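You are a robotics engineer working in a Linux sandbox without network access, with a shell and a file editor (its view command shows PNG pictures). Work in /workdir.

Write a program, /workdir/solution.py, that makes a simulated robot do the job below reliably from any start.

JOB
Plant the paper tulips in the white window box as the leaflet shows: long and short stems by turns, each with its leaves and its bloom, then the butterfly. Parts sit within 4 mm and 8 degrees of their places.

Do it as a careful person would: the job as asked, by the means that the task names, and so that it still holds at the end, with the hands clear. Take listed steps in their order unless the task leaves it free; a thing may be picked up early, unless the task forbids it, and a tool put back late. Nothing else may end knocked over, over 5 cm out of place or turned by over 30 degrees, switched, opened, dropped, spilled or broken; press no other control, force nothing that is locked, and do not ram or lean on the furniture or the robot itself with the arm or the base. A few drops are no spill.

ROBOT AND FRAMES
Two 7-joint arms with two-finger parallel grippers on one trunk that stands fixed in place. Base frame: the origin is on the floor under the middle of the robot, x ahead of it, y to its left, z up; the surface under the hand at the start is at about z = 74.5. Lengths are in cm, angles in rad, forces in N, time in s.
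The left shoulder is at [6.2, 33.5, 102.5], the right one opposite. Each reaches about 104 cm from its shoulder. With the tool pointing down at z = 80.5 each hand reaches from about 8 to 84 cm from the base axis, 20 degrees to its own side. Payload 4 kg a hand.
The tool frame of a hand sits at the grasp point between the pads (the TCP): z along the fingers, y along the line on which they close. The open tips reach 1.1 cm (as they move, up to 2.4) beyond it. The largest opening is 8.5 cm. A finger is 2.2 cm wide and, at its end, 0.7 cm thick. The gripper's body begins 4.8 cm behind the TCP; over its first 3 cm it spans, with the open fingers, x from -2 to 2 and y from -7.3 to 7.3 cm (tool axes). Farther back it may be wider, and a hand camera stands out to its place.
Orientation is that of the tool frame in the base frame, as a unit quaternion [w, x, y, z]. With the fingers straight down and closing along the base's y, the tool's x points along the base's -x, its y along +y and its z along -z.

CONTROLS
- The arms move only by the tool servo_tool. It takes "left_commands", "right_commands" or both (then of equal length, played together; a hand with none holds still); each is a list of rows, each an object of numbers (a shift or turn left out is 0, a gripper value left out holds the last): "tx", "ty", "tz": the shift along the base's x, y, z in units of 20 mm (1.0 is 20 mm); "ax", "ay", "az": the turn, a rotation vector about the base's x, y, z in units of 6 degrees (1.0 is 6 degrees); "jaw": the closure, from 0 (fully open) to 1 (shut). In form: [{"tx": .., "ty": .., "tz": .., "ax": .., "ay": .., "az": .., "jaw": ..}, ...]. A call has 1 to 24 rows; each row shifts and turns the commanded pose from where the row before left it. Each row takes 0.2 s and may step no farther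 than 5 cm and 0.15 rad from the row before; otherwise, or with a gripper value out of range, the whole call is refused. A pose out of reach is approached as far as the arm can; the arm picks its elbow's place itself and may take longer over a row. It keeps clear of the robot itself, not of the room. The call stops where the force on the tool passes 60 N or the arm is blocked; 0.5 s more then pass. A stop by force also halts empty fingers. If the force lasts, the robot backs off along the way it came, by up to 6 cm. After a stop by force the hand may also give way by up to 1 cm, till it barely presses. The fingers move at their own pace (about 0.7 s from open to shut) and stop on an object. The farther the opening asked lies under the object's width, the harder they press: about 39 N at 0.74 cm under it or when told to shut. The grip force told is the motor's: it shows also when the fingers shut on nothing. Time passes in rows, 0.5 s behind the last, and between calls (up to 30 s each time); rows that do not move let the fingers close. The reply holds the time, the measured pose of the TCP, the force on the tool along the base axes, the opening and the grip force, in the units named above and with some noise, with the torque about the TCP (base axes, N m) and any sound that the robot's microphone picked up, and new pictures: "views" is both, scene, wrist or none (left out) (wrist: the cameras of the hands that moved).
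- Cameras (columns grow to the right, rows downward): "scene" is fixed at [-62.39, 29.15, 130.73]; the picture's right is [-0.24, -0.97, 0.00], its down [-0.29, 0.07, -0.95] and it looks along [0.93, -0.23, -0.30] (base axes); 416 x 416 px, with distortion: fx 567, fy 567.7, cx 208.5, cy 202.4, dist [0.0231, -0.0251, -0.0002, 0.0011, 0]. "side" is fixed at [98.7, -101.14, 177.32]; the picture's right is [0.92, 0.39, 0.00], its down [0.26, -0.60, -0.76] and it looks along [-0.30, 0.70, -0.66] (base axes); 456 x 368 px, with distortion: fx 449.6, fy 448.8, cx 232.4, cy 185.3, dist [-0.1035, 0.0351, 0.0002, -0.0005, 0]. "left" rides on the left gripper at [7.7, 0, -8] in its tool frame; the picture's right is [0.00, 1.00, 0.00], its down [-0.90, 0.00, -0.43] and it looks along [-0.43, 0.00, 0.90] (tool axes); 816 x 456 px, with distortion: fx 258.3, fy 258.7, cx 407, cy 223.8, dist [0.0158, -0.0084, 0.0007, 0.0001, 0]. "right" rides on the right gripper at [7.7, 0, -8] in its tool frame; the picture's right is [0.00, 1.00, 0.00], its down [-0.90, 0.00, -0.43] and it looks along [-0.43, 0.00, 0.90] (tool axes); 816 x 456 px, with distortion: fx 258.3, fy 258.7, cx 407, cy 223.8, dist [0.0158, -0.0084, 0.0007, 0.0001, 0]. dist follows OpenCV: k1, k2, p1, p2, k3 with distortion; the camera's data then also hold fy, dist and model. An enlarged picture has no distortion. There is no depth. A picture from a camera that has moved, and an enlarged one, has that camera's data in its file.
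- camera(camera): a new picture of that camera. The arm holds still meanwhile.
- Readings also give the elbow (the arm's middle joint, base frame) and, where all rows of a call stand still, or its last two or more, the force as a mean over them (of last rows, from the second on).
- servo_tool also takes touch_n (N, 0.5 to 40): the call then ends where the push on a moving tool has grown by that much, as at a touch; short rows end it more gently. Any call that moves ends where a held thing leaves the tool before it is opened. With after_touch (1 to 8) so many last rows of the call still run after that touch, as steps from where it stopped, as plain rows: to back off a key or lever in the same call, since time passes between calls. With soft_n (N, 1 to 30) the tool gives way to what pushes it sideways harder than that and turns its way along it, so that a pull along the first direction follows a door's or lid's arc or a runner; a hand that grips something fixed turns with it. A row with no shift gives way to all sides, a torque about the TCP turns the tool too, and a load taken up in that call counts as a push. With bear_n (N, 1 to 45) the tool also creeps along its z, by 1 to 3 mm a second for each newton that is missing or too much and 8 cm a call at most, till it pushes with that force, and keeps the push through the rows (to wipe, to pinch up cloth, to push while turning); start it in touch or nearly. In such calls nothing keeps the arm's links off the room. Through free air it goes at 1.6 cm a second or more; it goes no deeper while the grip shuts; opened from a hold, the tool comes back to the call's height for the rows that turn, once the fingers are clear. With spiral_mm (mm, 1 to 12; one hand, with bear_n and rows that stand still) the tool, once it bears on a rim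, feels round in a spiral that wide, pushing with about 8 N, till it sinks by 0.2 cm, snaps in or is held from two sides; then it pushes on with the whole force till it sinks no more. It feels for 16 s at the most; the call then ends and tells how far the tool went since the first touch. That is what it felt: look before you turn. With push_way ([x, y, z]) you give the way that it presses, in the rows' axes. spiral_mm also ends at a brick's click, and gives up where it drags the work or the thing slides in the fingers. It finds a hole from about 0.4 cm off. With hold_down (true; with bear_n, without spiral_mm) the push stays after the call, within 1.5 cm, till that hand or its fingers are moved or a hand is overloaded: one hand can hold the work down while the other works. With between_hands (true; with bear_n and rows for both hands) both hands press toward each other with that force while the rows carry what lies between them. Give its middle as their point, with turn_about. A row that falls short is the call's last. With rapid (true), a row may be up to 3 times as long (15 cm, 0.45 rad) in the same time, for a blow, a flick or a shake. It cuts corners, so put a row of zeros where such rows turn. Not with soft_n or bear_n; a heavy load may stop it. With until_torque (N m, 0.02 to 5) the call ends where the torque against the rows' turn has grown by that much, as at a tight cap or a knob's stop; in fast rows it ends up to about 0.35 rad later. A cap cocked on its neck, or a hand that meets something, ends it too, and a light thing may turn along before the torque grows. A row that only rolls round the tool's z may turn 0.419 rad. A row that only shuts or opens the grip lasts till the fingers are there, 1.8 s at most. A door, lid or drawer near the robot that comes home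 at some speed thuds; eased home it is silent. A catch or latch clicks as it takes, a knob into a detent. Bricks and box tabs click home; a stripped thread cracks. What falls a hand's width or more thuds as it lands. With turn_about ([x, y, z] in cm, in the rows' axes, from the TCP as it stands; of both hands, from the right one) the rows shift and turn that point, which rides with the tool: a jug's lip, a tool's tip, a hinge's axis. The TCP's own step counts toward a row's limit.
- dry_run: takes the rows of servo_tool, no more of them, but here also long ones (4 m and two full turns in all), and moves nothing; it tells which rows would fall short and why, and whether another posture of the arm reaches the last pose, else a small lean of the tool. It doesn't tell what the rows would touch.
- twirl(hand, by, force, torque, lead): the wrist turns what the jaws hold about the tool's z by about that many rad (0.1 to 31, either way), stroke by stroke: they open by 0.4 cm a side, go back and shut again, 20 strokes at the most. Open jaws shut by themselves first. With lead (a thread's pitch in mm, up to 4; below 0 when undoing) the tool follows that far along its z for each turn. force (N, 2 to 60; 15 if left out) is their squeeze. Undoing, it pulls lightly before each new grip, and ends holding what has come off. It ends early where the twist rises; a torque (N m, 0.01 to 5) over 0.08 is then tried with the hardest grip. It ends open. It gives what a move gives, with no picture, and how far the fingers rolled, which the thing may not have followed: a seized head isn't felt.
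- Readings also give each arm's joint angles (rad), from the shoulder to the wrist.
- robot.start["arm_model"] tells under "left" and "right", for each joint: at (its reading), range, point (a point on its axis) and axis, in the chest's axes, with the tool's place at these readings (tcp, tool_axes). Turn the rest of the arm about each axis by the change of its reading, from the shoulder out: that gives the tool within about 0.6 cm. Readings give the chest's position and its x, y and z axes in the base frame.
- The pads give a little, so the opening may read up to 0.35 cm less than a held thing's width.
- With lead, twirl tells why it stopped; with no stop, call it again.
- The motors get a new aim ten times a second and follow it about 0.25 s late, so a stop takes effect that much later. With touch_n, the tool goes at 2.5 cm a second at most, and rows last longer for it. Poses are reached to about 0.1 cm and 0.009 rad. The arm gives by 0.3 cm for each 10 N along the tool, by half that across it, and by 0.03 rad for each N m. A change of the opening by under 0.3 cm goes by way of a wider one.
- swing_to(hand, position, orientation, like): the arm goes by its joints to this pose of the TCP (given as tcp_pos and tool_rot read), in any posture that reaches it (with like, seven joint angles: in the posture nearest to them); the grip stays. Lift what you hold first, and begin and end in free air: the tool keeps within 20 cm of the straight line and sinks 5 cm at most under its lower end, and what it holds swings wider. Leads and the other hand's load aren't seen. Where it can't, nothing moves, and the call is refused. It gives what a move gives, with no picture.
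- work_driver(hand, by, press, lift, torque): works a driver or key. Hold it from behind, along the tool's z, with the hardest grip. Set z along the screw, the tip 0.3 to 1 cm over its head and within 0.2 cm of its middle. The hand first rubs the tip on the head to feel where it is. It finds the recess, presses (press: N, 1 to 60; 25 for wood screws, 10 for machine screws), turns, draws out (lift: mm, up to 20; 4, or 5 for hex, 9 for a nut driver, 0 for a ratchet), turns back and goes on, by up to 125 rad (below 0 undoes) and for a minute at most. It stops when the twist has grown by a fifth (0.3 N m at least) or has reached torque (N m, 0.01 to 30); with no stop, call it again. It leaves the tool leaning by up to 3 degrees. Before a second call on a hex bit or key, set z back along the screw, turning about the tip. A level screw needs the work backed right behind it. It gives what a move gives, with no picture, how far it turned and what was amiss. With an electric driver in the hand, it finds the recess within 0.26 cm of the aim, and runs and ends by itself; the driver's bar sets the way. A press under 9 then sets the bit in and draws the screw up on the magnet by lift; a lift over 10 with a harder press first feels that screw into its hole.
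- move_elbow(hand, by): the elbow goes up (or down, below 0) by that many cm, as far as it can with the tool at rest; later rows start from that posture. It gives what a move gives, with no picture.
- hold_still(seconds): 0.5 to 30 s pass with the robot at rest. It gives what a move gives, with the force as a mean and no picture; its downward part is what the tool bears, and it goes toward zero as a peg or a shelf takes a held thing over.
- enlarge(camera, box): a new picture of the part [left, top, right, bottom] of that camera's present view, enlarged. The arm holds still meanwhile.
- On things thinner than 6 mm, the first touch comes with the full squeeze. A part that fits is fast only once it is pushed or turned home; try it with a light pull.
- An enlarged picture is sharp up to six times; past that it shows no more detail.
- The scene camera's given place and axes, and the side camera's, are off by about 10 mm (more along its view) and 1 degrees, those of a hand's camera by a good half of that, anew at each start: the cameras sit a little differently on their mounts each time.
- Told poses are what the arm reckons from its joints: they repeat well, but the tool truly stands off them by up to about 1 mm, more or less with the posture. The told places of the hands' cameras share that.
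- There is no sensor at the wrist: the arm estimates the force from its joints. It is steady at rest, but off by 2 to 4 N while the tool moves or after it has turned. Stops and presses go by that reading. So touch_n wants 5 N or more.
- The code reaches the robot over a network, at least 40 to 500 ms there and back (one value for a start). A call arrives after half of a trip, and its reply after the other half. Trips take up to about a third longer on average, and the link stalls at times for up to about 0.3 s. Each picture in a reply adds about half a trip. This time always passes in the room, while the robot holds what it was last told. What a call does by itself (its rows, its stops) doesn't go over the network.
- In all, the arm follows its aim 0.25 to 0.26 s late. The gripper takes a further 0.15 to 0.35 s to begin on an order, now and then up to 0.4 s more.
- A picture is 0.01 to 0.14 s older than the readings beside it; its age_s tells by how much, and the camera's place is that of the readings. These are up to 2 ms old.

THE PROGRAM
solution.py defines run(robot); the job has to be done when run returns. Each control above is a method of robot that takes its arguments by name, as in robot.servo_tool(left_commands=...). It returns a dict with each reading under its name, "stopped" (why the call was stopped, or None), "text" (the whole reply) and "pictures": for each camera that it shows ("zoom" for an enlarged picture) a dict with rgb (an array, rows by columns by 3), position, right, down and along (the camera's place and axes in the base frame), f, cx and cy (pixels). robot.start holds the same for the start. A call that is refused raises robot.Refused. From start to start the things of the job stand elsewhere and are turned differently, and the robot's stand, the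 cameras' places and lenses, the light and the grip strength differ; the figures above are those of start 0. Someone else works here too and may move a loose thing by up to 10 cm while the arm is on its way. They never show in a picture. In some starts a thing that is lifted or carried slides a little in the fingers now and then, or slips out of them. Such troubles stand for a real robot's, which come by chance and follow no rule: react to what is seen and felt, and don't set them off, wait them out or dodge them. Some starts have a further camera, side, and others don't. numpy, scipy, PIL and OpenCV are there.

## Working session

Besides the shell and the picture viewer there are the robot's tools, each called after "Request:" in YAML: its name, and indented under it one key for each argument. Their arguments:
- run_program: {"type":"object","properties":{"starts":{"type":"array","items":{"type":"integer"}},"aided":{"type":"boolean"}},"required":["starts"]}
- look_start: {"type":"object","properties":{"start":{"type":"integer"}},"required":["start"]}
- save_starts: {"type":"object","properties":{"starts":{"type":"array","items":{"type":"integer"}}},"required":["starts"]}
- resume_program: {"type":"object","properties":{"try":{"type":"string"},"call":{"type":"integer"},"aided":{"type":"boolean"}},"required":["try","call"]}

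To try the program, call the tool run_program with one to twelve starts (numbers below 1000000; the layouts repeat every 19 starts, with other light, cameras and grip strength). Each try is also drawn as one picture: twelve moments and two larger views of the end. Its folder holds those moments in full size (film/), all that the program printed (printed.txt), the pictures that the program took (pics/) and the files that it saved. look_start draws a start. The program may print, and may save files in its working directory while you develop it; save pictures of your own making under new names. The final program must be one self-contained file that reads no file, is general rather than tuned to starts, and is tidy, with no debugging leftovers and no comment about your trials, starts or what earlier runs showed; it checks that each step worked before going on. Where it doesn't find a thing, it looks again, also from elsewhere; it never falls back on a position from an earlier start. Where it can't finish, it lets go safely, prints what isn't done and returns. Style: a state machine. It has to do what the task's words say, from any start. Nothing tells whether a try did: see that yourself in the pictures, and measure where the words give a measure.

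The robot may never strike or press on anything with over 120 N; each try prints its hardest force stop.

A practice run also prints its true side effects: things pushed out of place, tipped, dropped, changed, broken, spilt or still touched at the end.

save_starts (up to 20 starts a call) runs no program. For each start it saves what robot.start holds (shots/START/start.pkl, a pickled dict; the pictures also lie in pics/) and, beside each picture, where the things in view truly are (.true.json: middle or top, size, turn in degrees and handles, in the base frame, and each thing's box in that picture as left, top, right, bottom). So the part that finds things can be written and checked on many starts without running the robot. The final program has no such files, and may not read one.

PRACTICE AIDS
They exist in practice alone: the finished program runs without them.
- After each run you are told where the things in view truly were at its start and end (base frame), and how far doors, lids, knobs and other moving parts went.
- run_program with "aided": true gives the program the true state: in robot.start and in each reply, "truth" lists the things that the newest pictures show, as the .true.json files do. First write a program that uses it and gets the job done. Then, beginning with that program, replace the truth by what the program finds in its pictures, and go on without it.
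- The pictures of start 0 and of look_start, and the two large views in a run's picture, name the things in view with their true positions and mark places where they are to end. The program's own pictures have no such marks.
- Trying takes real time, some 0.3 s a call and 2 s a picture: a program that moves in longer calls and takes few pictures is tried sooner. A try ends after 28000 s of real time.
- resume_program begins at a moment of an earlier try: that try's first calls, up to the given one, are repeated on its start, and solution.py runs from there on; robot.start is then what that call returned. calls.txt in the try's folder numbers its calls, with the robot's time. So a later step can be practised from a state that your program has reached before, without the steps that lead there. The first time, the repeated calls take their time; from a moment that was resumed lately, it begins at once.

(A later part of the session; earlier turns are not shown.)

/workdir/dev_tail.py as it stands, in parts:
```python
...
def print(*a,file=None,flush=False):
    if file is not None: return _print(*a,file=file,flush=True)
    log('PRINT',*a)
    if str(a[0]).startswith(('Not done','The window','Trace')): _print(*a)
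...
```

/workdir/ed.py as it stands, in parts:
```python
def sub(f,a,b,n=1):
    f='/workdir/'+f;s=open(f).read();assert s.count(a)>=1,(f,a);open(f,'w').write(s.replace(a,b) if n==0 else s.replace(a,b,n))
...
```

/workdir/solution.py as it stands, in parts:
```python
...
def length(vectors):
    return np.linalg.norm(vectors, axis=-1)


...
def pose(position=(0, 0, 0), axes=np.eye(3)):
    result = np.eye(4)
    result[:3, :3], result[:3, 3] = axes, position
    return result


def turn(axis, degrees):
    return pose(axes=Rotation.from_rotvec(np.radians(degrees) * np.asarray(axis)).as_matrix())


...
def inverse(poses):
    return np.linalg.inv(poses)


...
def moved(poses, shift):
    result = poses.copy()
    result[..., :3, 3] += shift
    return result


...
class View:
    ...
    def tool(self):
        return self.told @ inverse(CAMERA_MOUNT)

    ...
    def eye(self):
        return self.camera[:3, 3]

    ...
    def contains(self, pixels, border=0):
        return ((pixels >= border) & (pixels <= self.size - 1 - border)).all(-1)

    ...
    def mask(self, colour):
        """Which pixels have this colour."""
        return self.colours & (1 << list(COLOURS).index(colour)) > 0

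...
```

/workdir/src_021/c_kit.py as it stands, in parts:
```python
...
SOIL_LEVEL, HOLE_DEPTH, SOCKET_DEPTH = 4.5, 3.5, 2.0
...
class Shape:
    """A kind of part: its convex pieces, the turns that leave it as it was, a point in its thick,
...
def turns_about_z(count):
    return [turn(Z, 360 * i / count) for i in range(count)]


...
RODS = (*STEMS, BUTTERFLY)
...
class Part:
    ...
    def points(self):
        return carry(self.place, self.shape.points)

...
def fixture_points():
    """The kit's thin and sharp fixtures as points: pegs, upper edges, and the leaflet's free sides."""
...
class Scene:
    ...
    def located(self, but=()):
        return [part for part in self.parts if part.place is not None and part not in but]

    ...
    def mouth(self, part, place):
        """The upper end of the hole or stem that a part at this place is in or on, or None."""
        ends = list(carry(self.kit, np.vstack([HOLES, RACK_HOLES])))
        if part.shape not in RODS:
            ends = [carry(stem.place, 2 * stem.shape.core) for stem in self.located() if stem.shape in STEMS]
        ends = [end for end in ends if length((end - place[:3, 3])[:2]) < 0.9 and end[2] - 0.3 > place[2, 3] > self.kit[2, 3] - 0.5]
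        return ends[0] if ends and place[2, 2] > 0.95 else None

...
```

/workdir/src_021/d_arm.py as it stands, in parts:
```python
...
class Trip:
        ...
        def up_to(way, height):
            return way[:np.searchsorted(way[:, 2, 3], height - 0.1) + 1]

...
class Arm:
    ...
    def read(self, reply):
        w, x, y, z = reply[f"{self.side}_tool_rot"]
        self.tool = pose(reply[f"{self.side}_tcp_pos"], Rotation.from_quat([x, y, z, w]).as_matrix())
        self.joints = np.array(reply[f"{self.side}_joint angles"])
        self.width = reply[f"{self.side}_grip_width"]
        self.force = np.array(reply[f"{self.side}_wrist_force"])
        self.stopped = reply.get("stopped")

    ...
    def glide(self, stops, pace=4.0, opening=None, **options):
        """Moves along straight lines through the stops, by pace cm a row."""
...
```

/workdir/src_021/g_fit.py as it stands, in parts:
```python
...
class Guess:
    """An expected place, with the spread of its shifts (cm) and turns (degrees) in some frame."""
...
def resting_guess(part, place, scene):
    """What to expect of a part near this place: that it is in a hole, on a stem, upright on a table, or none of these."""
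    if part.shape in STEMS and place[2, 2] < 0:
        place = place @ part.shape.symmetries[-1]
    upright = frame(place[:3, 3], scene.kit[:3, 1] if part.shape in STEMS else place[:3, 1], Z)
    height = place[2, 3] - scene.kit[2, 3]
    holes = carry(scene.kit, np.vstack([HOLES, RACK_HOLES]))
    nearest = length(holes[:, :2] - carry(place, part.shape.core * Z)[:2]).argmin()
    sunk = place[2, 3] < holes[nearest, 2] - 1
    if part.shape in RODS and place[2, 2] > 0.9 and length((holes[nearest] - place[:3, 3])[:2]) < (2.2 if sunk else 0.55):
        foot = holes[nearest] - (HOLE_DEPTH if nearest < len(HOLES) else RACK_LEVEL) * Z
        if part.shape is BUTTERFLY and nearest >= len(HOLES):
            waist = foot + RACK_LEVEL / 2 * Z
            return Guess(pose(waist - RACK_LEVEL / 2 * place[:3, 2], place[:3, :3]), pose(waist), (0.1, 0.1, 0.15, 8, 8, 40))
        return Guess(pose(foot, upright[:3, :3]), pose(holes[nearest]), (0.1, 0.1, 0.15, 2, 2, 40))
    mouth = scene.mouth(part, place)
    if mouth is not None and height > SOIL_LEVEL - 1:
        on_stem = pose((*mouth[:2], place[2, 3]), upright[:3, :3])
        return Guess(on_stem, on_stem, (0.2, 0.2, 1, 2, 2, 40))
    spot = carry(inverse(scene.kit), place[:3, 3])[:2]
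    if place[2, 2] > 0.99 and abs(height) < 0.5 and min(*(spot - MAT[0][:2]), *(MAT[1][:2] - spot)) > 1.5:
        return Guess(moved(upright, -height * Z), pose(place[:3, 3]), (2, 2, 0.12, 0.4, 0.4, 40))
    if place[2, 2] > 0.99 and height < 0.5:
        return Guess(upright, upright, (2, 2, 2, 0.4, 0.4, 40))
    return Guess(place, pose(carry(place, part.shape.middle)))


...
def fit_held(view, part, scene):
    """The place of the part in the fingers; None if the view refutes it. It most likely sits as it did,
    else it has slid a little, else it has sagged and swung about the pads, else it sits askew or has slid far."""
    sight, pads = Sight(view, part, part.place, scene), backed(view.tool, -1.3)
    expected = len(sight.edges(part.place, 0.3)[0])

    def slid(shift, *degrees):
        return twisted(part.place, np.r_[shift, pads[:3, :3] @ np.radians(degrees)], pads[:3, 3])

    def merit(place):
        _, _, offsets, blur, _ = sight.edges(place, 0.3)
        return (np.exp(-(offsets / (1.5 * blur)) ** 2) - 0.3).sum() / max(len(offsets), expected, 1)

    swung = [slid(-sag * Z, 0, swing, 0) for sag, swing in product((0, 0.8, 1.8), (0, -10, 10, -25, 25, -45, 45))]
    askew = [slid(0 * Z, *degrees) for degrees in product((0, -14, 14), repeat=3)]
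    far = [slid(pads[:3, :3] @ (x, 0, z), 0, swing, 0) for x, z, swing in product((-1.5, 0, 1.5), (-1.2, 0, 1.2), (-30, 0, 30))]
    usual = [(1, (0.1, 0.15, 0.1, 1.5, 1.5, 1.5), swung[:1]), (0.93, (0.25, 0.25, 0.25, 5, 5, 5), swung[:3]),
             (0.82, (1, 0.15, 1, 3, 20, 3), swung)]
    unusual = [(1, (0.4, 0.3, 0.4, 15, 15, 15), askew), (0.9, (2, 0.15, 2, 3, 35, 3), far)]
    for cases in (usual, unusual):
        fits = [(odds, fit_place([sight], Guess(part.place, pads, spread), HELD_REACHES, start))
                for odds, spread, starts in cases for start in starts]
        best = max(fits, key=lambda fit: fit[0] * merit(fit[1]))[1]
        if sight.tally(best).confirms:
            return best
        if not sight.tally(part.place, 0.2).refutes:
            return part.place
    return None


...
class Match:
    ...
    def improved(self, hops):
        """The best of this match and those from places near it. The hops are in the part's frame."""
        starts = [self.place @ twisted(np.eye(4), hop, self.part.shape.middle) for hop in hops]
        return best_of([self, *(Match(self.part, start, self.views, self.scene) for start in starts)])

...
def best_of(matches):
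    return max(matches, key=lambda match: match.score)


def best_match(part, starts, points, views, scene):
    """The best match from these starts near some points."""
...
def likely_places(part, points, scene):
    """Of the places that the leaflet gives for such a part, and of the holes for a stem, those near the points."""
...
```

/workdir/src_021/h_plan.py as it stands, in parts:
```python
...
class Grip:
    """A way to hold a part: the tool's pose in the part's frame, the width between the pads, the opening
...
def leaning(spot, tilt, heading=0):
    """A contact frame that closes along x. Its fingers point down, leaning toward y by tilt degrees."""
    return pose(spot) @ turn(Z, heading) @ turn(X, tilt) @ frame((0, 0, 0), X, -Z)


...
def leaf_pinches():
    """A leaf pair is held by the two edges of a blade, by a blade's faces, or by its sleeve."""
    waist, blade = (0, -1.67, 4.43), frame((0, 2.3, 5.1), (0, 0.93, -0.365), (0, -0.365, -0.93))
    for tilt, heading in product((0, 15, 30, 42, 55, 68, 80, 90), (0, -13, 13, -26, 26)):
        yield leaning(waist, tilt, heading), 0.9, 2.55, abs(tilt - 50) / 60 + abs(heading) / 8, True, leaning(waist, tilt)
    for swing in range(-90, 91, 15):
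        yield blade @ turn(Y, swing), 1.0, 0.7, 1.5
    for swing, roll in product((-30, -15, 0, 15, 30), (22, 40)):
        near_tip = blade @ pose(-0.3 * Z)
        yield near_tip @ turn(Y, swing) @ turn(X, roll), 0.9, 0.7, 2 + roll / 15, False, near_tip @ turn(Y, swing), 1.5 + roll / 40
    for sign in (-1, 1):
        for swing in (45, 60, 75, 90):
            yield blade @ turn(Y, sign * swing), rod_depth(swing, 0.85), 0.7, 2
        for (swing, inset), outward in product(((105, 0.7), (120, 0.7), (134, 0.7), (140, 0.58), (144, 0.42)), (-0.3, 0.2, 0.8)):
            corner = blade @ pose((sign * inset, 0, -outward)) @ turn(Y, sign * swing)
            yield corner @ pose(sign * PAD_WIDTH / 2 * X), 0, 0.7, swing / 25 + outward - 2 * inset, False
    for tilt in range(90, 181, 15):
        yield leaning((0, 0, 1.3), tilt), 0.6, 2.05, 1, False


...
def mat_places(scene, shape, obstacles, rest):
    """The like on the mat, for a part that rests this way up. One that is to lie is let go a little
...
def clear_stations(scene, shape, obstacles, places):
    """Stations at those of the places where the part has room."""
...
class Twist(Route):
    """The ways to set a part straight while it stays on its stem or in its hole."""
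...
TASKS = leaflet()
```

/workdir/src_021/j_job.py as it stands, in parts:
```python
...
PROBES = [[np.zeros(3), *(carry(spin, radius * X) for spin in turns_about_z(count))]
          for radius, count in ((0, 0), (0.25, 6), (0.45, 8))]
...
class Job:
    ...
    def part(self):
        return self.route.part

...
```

View /workdir/tmp/a.png

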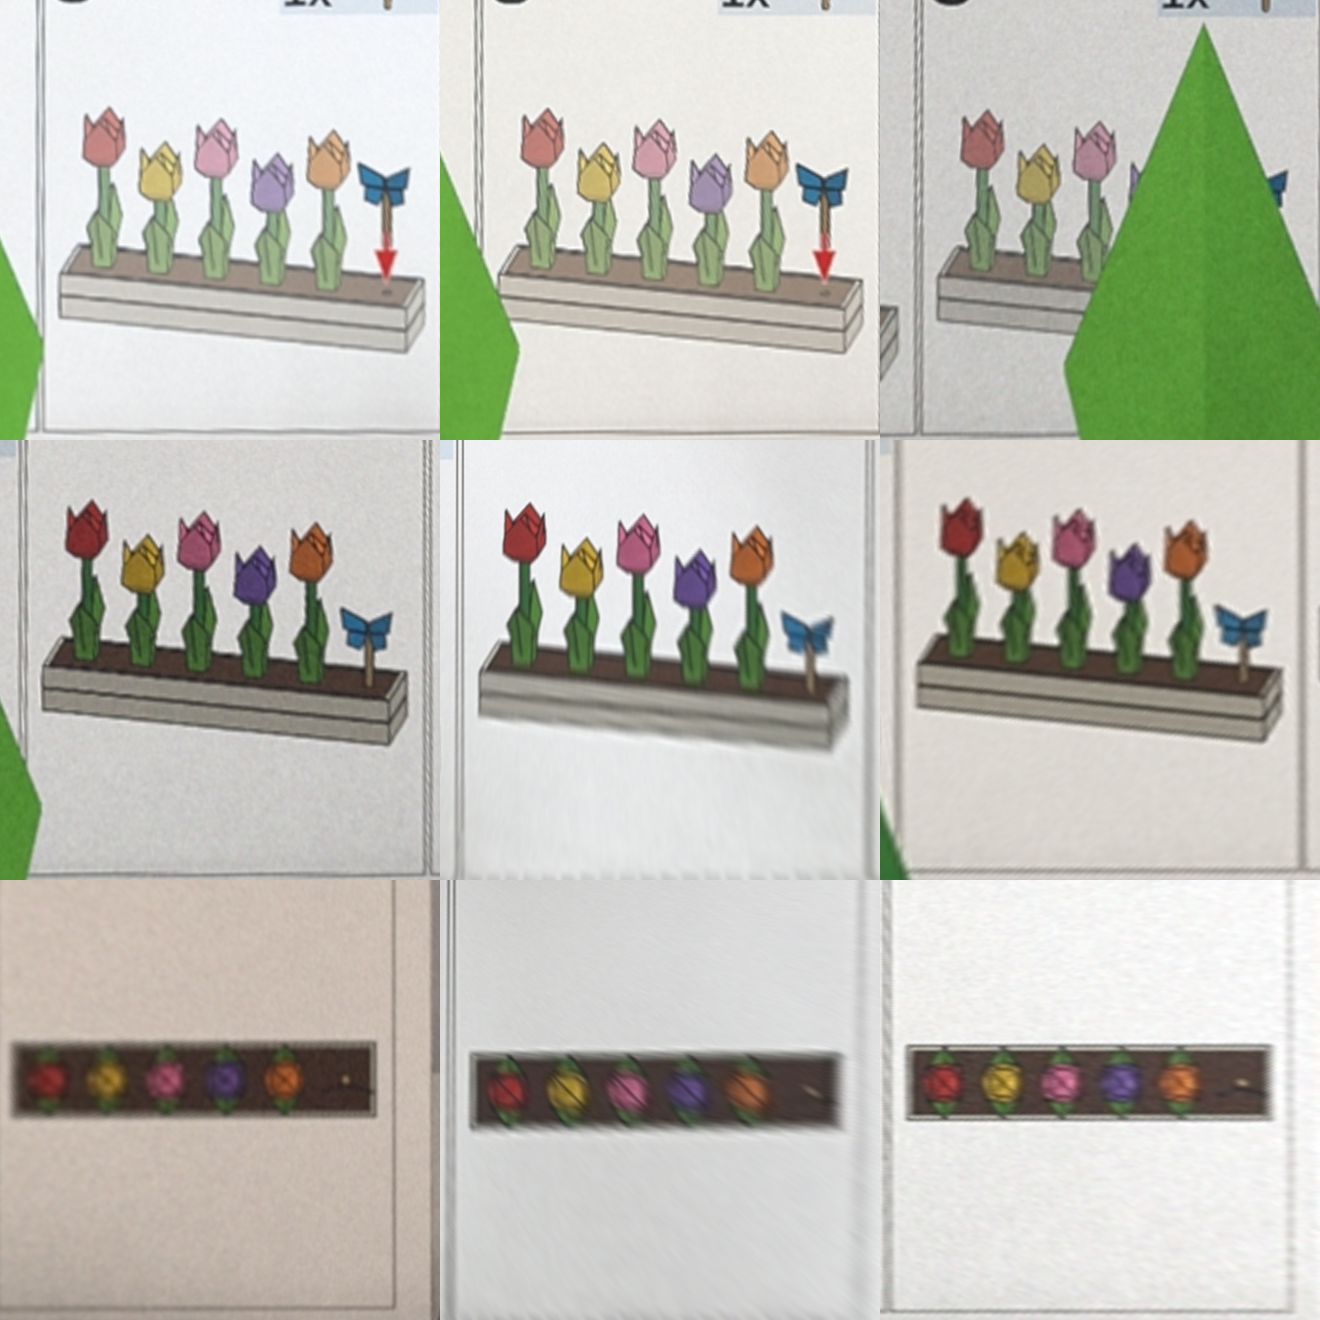

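```bash
cd /workdir && awk 'length($0)>120 {print FILENAME":"FNR":"$0}' src/*
```

```text
src/c_kit.py:106:    return Shape([stick] + wings, [np.eye(4)], (0, 0.8, 9.7), [-Z, (0, 0.99, -0.1), (0.55, -0.83, 0), (-0.55, -0.83, 0)])
src/c_kit.py:256:        return Obstacles(solids, [carry(self.kit, fixture_points()), *(part.points for part in self.located(but)), *more])
src/c_kit.py:263:        ends = [end for end in ends if length((end - place[:3, 3])[:2]) < 0.9 and end[2] - 0.3 > place[2, 3] > self.kit[2, 3] - 0.5]
src/d_arm.py:97:                self.swings[key] = before_trunk and self.obstacles.arm_gap(arc, elbows).min() > 1 and self.is_clear(arc, 2.5, 0.3)
src/d_arm.py:139:            options += [(self.sweep(swing) + 4 + joint_strain(swing[1]), leave, swing, arrive, True) for swing in swings]
src/d_arm.py:141:                options.append(((top + height) / 2 + unease * (not with_ease), up_to(leave, top), [], arrive, with_ease))
src/d_arm.py:149:            for swing in filter(self.can_swing, sorted(chains, key=lambda swing: length(np.diff(swing, axis=0)).sum())[:300]):
src/d_arm.py:216:        return self.tool[2, 3] < height + 0.03 or self.glide([moved(self.tool, (height - self.tool[2, 3]) * Z)], pace, touch_n=touch)
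src/d_arm.py:255:        """Goes to the goal by a clear way, if asked by a low one, in a posture that can go on through the poses in then."""
src/g_fit.py:110:    """What to expect of a part near this place: that it is in a hole, on a stem, upright on a table, or none of these."""
src/g_fit.py:118:    if part.shape in RODS and place[2, 2] > 0.9 and length((holes[nearest] - place[:3, 3])[:2]) < (2.2 if sunk else 0.55):
src/g_fit.py:122:            return Guess(pose(waist - RACK_LEVEL / 2 * place[:3, 2], place[:3, :3]), pose(waist), (0.1, 0.1, 0.15, 8, 8, 40))
src/g_fit.py:174:    far = [slid(pads[:3, :3] @ (x, 0, z), 0, swing, 0) for x, z, swing in product((-1.5, 0, 1.5), (-1.2, 0, 1.2), (-30, 0, 30))]
src/g_fit.py:332:        return (view.read(view.mask(part.colour), pixels) & view.contains(pixels)).sum() * (view.focal / depth.mean()) ** 0.3
src/g_fit.py:351:            match = best_of(best_match(part, hull.starts(part.shape, lump) + likely_places(part, points, scene), points, views, scene)
src/h_plan.py:57:                    for height, inset, cost in ((5.4, 1.3, 0), (5.0, 0.7, 0.5), (5.6, 0.38, 1.2), (3.0, 0.7, 2), (5.2, 0.22, 3))
src/h_plan.py:70:        yield leaning(waist, tilt, heading), 0.9, 2.55, abs(tilt - 50) / 60 + abs(heading) / 8, True, leaning(waist, tilt)
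src/h_plan.py:75:        yield near_tip @ turn(Y, swing) @ turn(X, roll), 0.9, 0.7, 2 + roll / 15, False, near_tip @ turn(Y, swing), 1.5 + roll / 40
src/h_plan.py:79:        for (swing, inset), outward in product(((105, 0.7), (120, 0.7), (134, 0.7), (140, 0.58), (144, 0.42)), (-0.3, 0.2, 0.8)):
src/h_plan.py:88:    leans = [np.eye(4)] + [spin @ turn(Y, tilt) @ inverse(spin) for tilt in (12, 25, 40, 55, 70) for spin in turns_about_z(12)]
src/h_plan.py:89:    turns = inverse(pose(axes=part.place[:3, :3])) @ np.array([lean @ spin @ turn(X, 180) for lean in leans for spin in turns_about_z(12)])
src/h_plan.py:104:            grips.append(Grip(hold, width[i], round(opening, 1), 3 + width[i] + 3 * skew[i] + length(target - part.shape.middle) / 3, False))
src/h_plan.py:207:    for spot, spin in product(free_spots(scene, obstacles, 3 if shape in RODS else 5), turns_about_z(12 if upright else 8)):
src/h_plan.py:217:        above = points[points[:, 2] > scene.kit[2, 3] + (SOIL_LEVEL + 1 if place[2, 2] > 0.99 and shape in RODS else 0.8)]
src/h_plan.py:249:        self.scene, self.arms, self.part, self.shape, self.symmetries = scene, arms, part, part.shape, part.shape.symmetries
src/h_plan.py:357:        stations = clear_stations(self.scene, self.shape, self.obstacles, mat_places(self.scene, self.shape, self.obstacles, self.rest))
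src/h_plan.py:408:                   moved(feet[hole], 2 * stems[hole].shape.core - SOCKET_DEPTH * Z), stems[hole]) for hole in (1, 3, 0, 2, 4)]
src/i_watch.py:101:    return scene.mouth(part, part.place) is not None and sum(t.confirms for t in tallies) >= sum(t.refutes for t in tallies)
src/i_watch.py:110:        match = match.improved(np.outer(np.arange(0.4, 2 * np.pi / len(part.shape.symmetries) - 0.2, 0.4), np.eye(6)[5]))
src/i_watch.py:135:        if match.part.place is None and match.passes and all(length(match.middle - other.middle) > 2 for other in scene.located()):
src/j_job.py:137:        seated = [part for part in askew if scene.mouth(part, part.place) is not None and abs((part.place - goal)[2, 3]) < 1.5]
src/j_job.py:138:        self.route, self.picks = self.best_of([Twist(scene, self.arms, part, goal) for part in seated], roundabout=False)
src/j_job.py:191:            return next((other for other in near if length(other.middle - part.middle) < 10 and self.cleared.take(other)), None)
src/j_job.py:337:        grip = replace(self.pick.grip, hold=inverse(self.hold), for_planting=self.pick.grip.for_planting and self.misses < len(PROBES))
src/j_job.py:339:        lists = chain(self.route.drops(arm, grip, arm.tool) if self.mishaps < 2 else [], [[(origin, origin.place @ grip.hold)]])
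src/j_job.py:471:        undone = [f"{task.name} at hole {task.hole + 1}" for task in TASKS if self.scene.kit is None or not task.doer(self.scene)]
```

```bash
cd /workdir && cat > /tmp/e5.py <<'EOF'
from ed import *
def brk(f,before,after,indent,open_at=None,close=False):
    """break the line between two fragments"""
    s=open('src/'+f).read();key=before+' '+after;assert s.count(key)==1,(f,key,s.count(key))
    i=s.index(key);a=s.rfind('\n',0,i)+1;b=s.index('\n',i);L=s[a:b]
    if open_at:
        k=L.index(open_at);L=L[:k]+'('+L[k:]+')';indent=k+1
    elif isinstance(indent,str): indent=L.index(indent)+len(indent)
    L=L.replace(key,before+'\n'+' '*indent+after)
    open('src/'+f,'w').write(s[:a]+L+s[b:])
brk('c_kit.py','(0, 0.8, 9.7),','[-Z','Shape(')
brk('c_kit.py','fixture_points()),','*(part.points','solids, [')
brk('c_kit.py','for end in ends','if length((end','ends = [')
brk('d_arm.py','elbows).min() > 1','and self.is_clear',0,open_at='before_trunk and')
brk('d_arm.py','arrive, True)','for swing in swings','options += [')
brk('d_arm.py','(not with_ease),','up_to(leave, top)','options.append((')
sub('src/d_arm.py','''            for swing in filter(self.can_swing, sorted(chains, key=lambda swing: length(np.diff(swing, axis=0)).sum())[:300]):
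''','''            shortest = sorted(chains, key=lambda swing: length(np.diff(swing, axis=0)).sum())[:300]
            for swing in filter(self.can_swing, shortest):
''')
sub('src/d_arm.py','''        return self.tool[2, 3] < height + 0.03 or self.glide([moved(self.tool, (height - self.tool[2, 3]) * Z)], pace, touch_n=touch)
''','''        above = self.tool[2, 3] - height
        return above < 0.03 or self.glide([moved(self.tool, -above * Z)], pace, touch_n=touch)
''')
sub('src/d_arm.py','''Goes to the goal by a clear way, if asked by a low one, in a posture that can go on through the poses in then.''','''Goes to the goal by a clear way, a low one if asked, in a posture that can go on through further poses.''')
sub('src/g_fit.py','''What to expect of a part near this place: that it is in a hole, on a stem, upright on a table, or none of these.''','''What to expect of a part near this place: in a hole, on a stem, upright on a table, or none of these.''')
sub('src/g_fit.py','''    sunk = place[2, 3] < holes[nearest, 2] - 1
    if part.shape in RODS and place[2, 2] > 0.9 and length((holes[nearest] - place[:3, 3])[:2]) < (2.2 if sunk else 0.55):
''','''    reach = 2.2 if place[2, 3] < holes[nearest, 2] - 1 else 0.55
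    if part.shape in RODS and place[2, 2] > 0.9 and length((holes[nearest] - place[:3, 3])[:2]) < reach:
''')
brk('g_fit.py','place[:3, :3]), pose(waist),','(0.1, 0.1, 0.15, 8','Guess(')
brk('g_fit.py','0, swing, 0)','for x, z, swing','far = [')
sub('src/g_fit.py','''        return (view.read(view.mask(part.colour), pixels) & view.contains(pixels)).sum() * (view.focal / depth.mean()) ** 0.3
''','''        coloured = view.read(view.mask(part.colour), pixels) & view.contains(pixels)
        return coloured.sum() * (view.focal / depth.mean()) ** 0.3
''')
brk('g_fit.py','likely_places(part, points, scene),','points, views, scene)','best_of(best_match(')
brk('h_plan.py','(5.6, 0.38, 1.2),','(3.0, 0.7, 2)','cost in (')
sub('src/h_plan.py','''        yield leaning(waist, tilt, heading), 0.9, 2.55, abs(tilt - 50) / 60 + abs(heading) / 8, True, leaning(waist, tilt)
''','''        cost = abs(tilt - 50) / 60 + abs(heading) / 8
        yield leaning(waist, tilt, heading), 0.9, 2.55, cost, True, leaning(waist, tilt)
''')
sub('src/h_plan.py','''        near_tip = blade @ pose(-0.3 * Z)
        yield near_tip @ turn(Y, swing) @ turn(X, roll), 0.9, 0.7, 2 + roll / 15, False, near_tip @ turn(Y, swing), 1.5 + roll / 40
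''','''        near_tip = blade @ pose(-0.3 * Z) @ turn(Y, swing)
        yield near_tip @ turn(X, roll), 0.9, 0.7, 2 + roll / 15, False, near_tip, 1.5 + roll / 40
''')
brk('h_plan.py','(144, 0.42)),','(-0.3, 0.2, 0.8)','product(')
brk('h_plan.py','@ inverse(spin)','for tilt in (12','(4)] + [')
brk('h_plan.py','turn(X, 180)','for lean in leans','np.array([')
sub('src/h_plan.py','''            grips.append(Grip(hold, width[i], round(opening, 1), 3 + width[i] + 3 * skew[i] + length(target - part.shape.middle) / 3, False))
''','''            cost = 3 + width[i] + 3 * skew[i] + length(target - part.shape.middle) / 3
            grips.append(Grip(hold, width[i], round(opening, 1), cost, False))
''')
brk('h_plan.py','in RODS else 5),','turns_about_z(12 if','product(')
sub('src/h_plan.py','''        above = points[points[:, 2] > scene.kit[2, 3] + (SOIL_LEVEL + 1 if place[2, 2] > 0.99 and shape in RODS else 0.8)]
''','''        level = SOIL_LEVEL + 1 if place[2, 2] > 0.99 and shape in RODS else 0.8
        above = points[points[:, 2] > scene.kit[2, 3] + level]
''')
sub('src/h_plan.py','''        self.scene, self.arms, self.part, self.shape, self.symmetries = scene, arms, part, part.shape, part.shape.symmetries
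''','''        self.scene, self.arms, self.part = scene, arms, part
        self.shape, self.symmetries = part.shape, part.shape.symmetries
''')
sub('src/h_plan.py','''        stations = clear_stations(self.scene, self.shape, self.obstacles, mat_places(self.scene, self.shape, self.obstacles, self.rest))
''','''        places = mat_places(self.scene, self.shape, self.obstacles, self.rest)
        stations = clear_stations(self.scene, self.shape, self.obstacles, places)
''')
brk('h_plan.py','stems[hole])','for hole in (1, 3, 0, 2, 4)',14)
brk('i_watch.py','is not None','and sum(t.confirms',0,open_at='scene.mouth(')
sub('src/i_watch.py','''        match = match.improved(np.outer(np.arange(0.4, 2 * np.pi / len(part.shape.symmetries) - 0.2, 0.4), np.eye(6)[5]))
''','''        spins = np.arange(0.4, 2 * np.pi / len(part.shape.symmetries) - 0.2, 0.4)
        match = match.improved(np.outer(spins, np.eye(6)[5]))
''')
sub('src/i_watch.py','''        if match.part.place is None and match.passes and all(length(match.middle - other.middle) > 2 for other in scene.located()):
''','''        vacant = all(length(match.middle - other.middle) > 2 for other in scene.located())
        if match.part.place is None and match.passes and vacant:
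''')
brk('j_job.py','for part in askew','if scene.mouth(','seated = [')
sub('src/j_job.py','''        self.route, self.picks = self.best_of([Twist(scene, self.arms, part, goal) for part in seated], roundabout=False)
''','''        twists = [Twist(scene, self.arms, part, goal) for part in seated]
        self.route, self.picks = self.best_of(twists, roundabout=False)
''')
brk('j_job.py','for other in near','if length(other.middle','next((')
sub('src/j_job.py','''        grip = replace(self.pick.grip, hold=inverse(self.hold), for_planting=self.pick.grip.for_planting and self.misses < len(PROBES))
''','''        for_planting = self.pick.grip.for_planting and self.misses < len(PROBES)
        grip = replace(self.pick.grip, hold=inverse(self.hold), for_planting=for_planting)
''')
brk('j_job.py','if self.mishaps < 2 else [],','[[(origin','chain(')
brk('j_job.py','for task in TASKS','if self.scene.kit is None','undone = [')
sub('src/g_fit.py','''    else it has slid a little, else it has sagged and swung about the pads, else it sits askew or has slid far."""''','''    else it has slid a little, else it has sagged and swung about the pads, else it sits askew or has slid far."""''')
EOF
PYTHONPATH=. python /tmp/e5.py && ./build.sh final && awk 'length($0)>120 {print FILENAME":"FNR":"$0}' src/*; diff <(python -c "import ast;print(ast.unparse(ast.parse(open('final_021.py').read())))") <(python -c "import ast;print(ast.unparse(ast.parse(open('solution.py').read())))") | grep '^>' | cut -c1-170; diff final_021.py solution.py | grep '^>' | head -90
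```

```text
2496 solution.py
>             shortest = sorted(chains, key=lambda swing: length(np.diff(swing, axis=0)).sum())[:300]
>             for swing in filter(self.can_swing, shortest):
>         above = self.tool[2, 3] - height
>         return above < 0.03 or self.glide([moved(self.tool, -above * Z)], pace, touch_n=touch)
>         """Goes to the goal by a clear way, a low one if asked, in a posture that can go on through further poses."""
>     """What to expect of a part near this place: in a hole, on a stem, upright on a table, or none of these."""
>     reach = 2.2 if place[2, 3] < holes[nearest, 2] - 1 else 0.55
>     if part.shape in RODS and place[2, 2] > 0.9 and (length((holes[nearest] - place[:3, 3])[:2]) < reach):
>         coloured = view.read(view.mask(part.colour), pixels) & view.contains(pixels)
>         return coloured.sum() * (view.focal / depth.mean()) ** 0.3
>         cost = abs(tilt - 50) / 60 + abs(heading) / 8
>         yield (leaning(waist, tilt, heading), 0.9, 2.55, cost, True, leaning(waist, tilt))
>         near_tip = blade @ pose(-0.3 * Z) @ turn(Y, swing)
>         yield (near_tip @ turn(X, roll), 0.9, 0.7, 2 + roll / 15, False, near_tip, 1.5 + roll / 40)
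>             cost = 3 + width[i] + 3 * skew[i] + length(target - part.shape.middle) / 3
>             grips.append(Grip(hold, width[i], round(opening, 1), cost, False))
>         level = SOIL_LEVEL + 1 if place[2, 2] > 0.99 and shape in RODS else 0.8
>         above = points[points[:, 2] > scene.kit[2, 3] + level]
>         self.scene, self.arms, self.part = (scene, arms, part)
>         self.shape, self.symmetries = (part.shape, part.shape.symmetries)
>         places = mat_places(self.scene, self.shape, self.obstacles, self.rest)
>         stations = clear_stations(self.scene, self.shape, self.obstacles, places)
>         spins = np.arange(0.4, 2 * np.pi / len(part.shape.symmetries) - 0.2, 0.4)
>         match = match.improved(np.outer(spins, np.eye(6)[5]))
>         vacant = all((length(match.middle - other.middle) > 2 for other in scene.located()))
>         if match.part.place is None and match.passes and vacant:
>         twists = [Twist(scene, self.arms, part, goal) for part in seated]
>         self.route, self.picks = self.best_of(twists, roundabout=False)
>         for_planting = self.pick.grip.for_planting and self.misses < len(PROBES)
>         grip = replace(self.pick.grip, hold=inverse(self.hold), for_planting=for_planting)
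>     return Shape([stick] + wings, [np.eye(4)], (0, 0.8, 9.7),
>                  [-Z, (0, 0.99, -0.1), (0.55, -0.83, 0), (-0.55, -0.83, 0)])
>         return Obstacles(solids, [carry(self.kit, fixture_points()),
>                                   *(part.points for part in self.located(but)), *more])
>         ends = [end for end in ends
>                 if length((end - place[:3, 3])[:2]) < 0.9 and end[2] - 0.3 > place[2, 3] > self.kit[2, 3] - 0.5]
>                 self.swings[key] = (before_trunk and self.obstacles.arm_gap(arc, elbows).min() > 1
>                                     and self.is_clear(arc, 2.5, 0.3))
>             options += [(self.sweep(swing) + 4 + joint_strain(swing[1]), leave, swing, arrive, True)
>                         for swing in swings]
>                 options.append(((top + height) / 2 + unease * (not with_ease),
>                                 up_to(leave, top), [], arrive, with_ease))
>             shortest = sorted(chains, key=lambda swing: length(np.diff(swing, axis=0)).sum())[:300]
>             for swing in filter(self.can_swing, shortest):
>         above = self.tool[2, 3] - height
>         return above < 0.03 or self.glide([moved(self.tool, -above * Z)], pace, touch_n=touch)
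>         """Goes to the goal by a clear way, a low one if asked, in a posture that can go on through further poses."""
>     """What to expect of a part near this place: in a hole, on a stem, upright on a table, or none of these."""
>     reach = 2.2 if place[2, 3] < holes[nearest, 2] - 1 else 0.55
>     if part.shape in RODS and place[2, 2] > 0.9 and length((holes[nearest] - place[:3, 3])[:2]) < reach:
>             return Guess(pose(waist - RACK_LEVEL / 2 * place[:3, 2], place[:3, :3]), pose(waist),
>                          (0.1, 0.1, 0.15, 8, 8, 40))
>     far = [slid(pads[:3, :3] @ (x, 0, z), 0, swing, 0)
>            for x, z, swing in product((-1.5, 0, 1.5), (-1.2, 0, 1.2), (-30, 0, 30))]
>         coloured = view.read(view.mask(part.colour), pixels) & view.contains(pixels)
>         return coloured.sum() * (view.focal / depth.mean()) ** 0.3
>             match = best_of(best_match(part, hull.starts(part.shape, lump) + likely_places(part, points, scene),
>                                        points, views, scene)
>                     for height, inset, cost in ((5.4, 1.3, 0), (5.0, 0.7, 0.5), (5.6, 0.38, 1.2),
>                                                 (3.0, 0.7, 2), (5.2, 0.22, 3))
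>         cost = abs(tilt - 50) / 60 + abs(heading) / 8
>         yield leaning(waist, tilt, heading), 0.9, 2.55, cost, True, leaning(waist, tilt)
>         near_tip = blade @ pose(-0.3 * Z) @ turn(Y, swing)
>         yield near_tip @ turn(X, roll), 0.9, 0.7, 2 + roll / 15, False, near_tip, 1.5 + roll / 40
>         for (swing, inset), outward in product(((105, 0.7), (120, 0.7), (134, 0.7), (140, 0.58), (144, 0.42)),
>                                                (-0.3, 0.2, 0.8)):
>     leans = [np.eye(4)] + [spin @ turn(Y, tilt) @ inverse(spin)
>                            for tilt in (12, 25, 40, 55, 70) for spin in turns_about_z(12)]
>     turns = inverse(pose(axes=part.place[:3, :3])) @ np.array([lean @ spin @ turn(X, 180)
>                                                                for lean in leans for spin in turns_about_z(12)])
>             cost = 3 + width[i] + 3 * skew[i] + length(target - part.shape.middle) / 3
>             grips.append(Grip(hold, width[i], round(opening, 1), cost, False))
>     for spot, spin in product(free_spots(scene, obstacles, 3 if shape in RODS else 5),
>                               turns_about_z(12 if upright else 8)):
>         level = SOIL_LEVEL + 1 if place[2, 2] > 0.99 and shape in RODS else 0.8
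>         above = points[points[:, 2] > scene.kit[2, 3] + level]
>         self.scene, self.arms, self.part = scene, arms, part
>         self.shape, self.symmetries = part.shape, part.shape.symmetries
>         places = mat_places(self.scene, self.shape, self.obstacles, self.rest)
>         stations = clear_stations(self.scene, self.shape, self.obstacles, places)
>                    moved(feet[hole], 2 * stems[hole].shape.core - SOCKET_DEPTH * Z), stems[hole])
>               for hole in (1, 3, 0, 2, 4)]
>     return (scene.mouth(part, part.place) is not None
>             and sum(t.confirms for t in tallies) >= sum(t.refutes for t in tallies))
>         spins = np.arange(0.4, 2 * np.pi / len(part.shape.symmetries) - 0.2, 0.4)
>         match = match.improved(np.outer(spins, np.eye(6)[5]))
>         vacant = all(length(match.middle - other.middle) > 2 for other in scene.located())
>         if match.part.place is None and match.passes and vacant:
>         seated = [part for part in askew
>                   if scene.mouth(part, part.place) is not None and abs((part.place - goal)[2, 3]) < 1.5]
>         twists = [Twist(scene, self.arms, part, goal) for part in seated]
>         self.route, self.picks = self.best_of(twists, roundabout=False)
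>             return next((other for other in near
>                          if length(other.middle - part.middle) < 10 and self.cleared.take(other)), None)
>         for_planting = self.pick.grip.for_planting and self.misses < len(PROBES)
>         grip = replace(self.pick.grip, hold=inverse(self.hold), for_planting=for_planting)
>         lists = chain(self.route.drops(arm, grip, arm.tool) if self.mishaps < 2 else [],
>                       [[(origin, origin.place @ grip.hold)]])
>         undone = [f"{task.name} at hole {task.hole + 1}" for task in TASKS
>                   if self.scene.kit is None or not task.doer(self.scene)]
```

```bash
cd /workdir && export OMP_NUM_THREADS=1; timeout 300 python ksim.py 7 | tail -3; rm -rf src_024; cp -r src src_024; cp solution.py final_024.py
```

```text
  pick leaf pair[49 10  3] r c7.7 w2.5 t68 a62
  pick butterfly[-22  -1   0] r c10.1 w0.8 t53 a66
    -> [-14  -6   0] up1.0 t34 a-44
```

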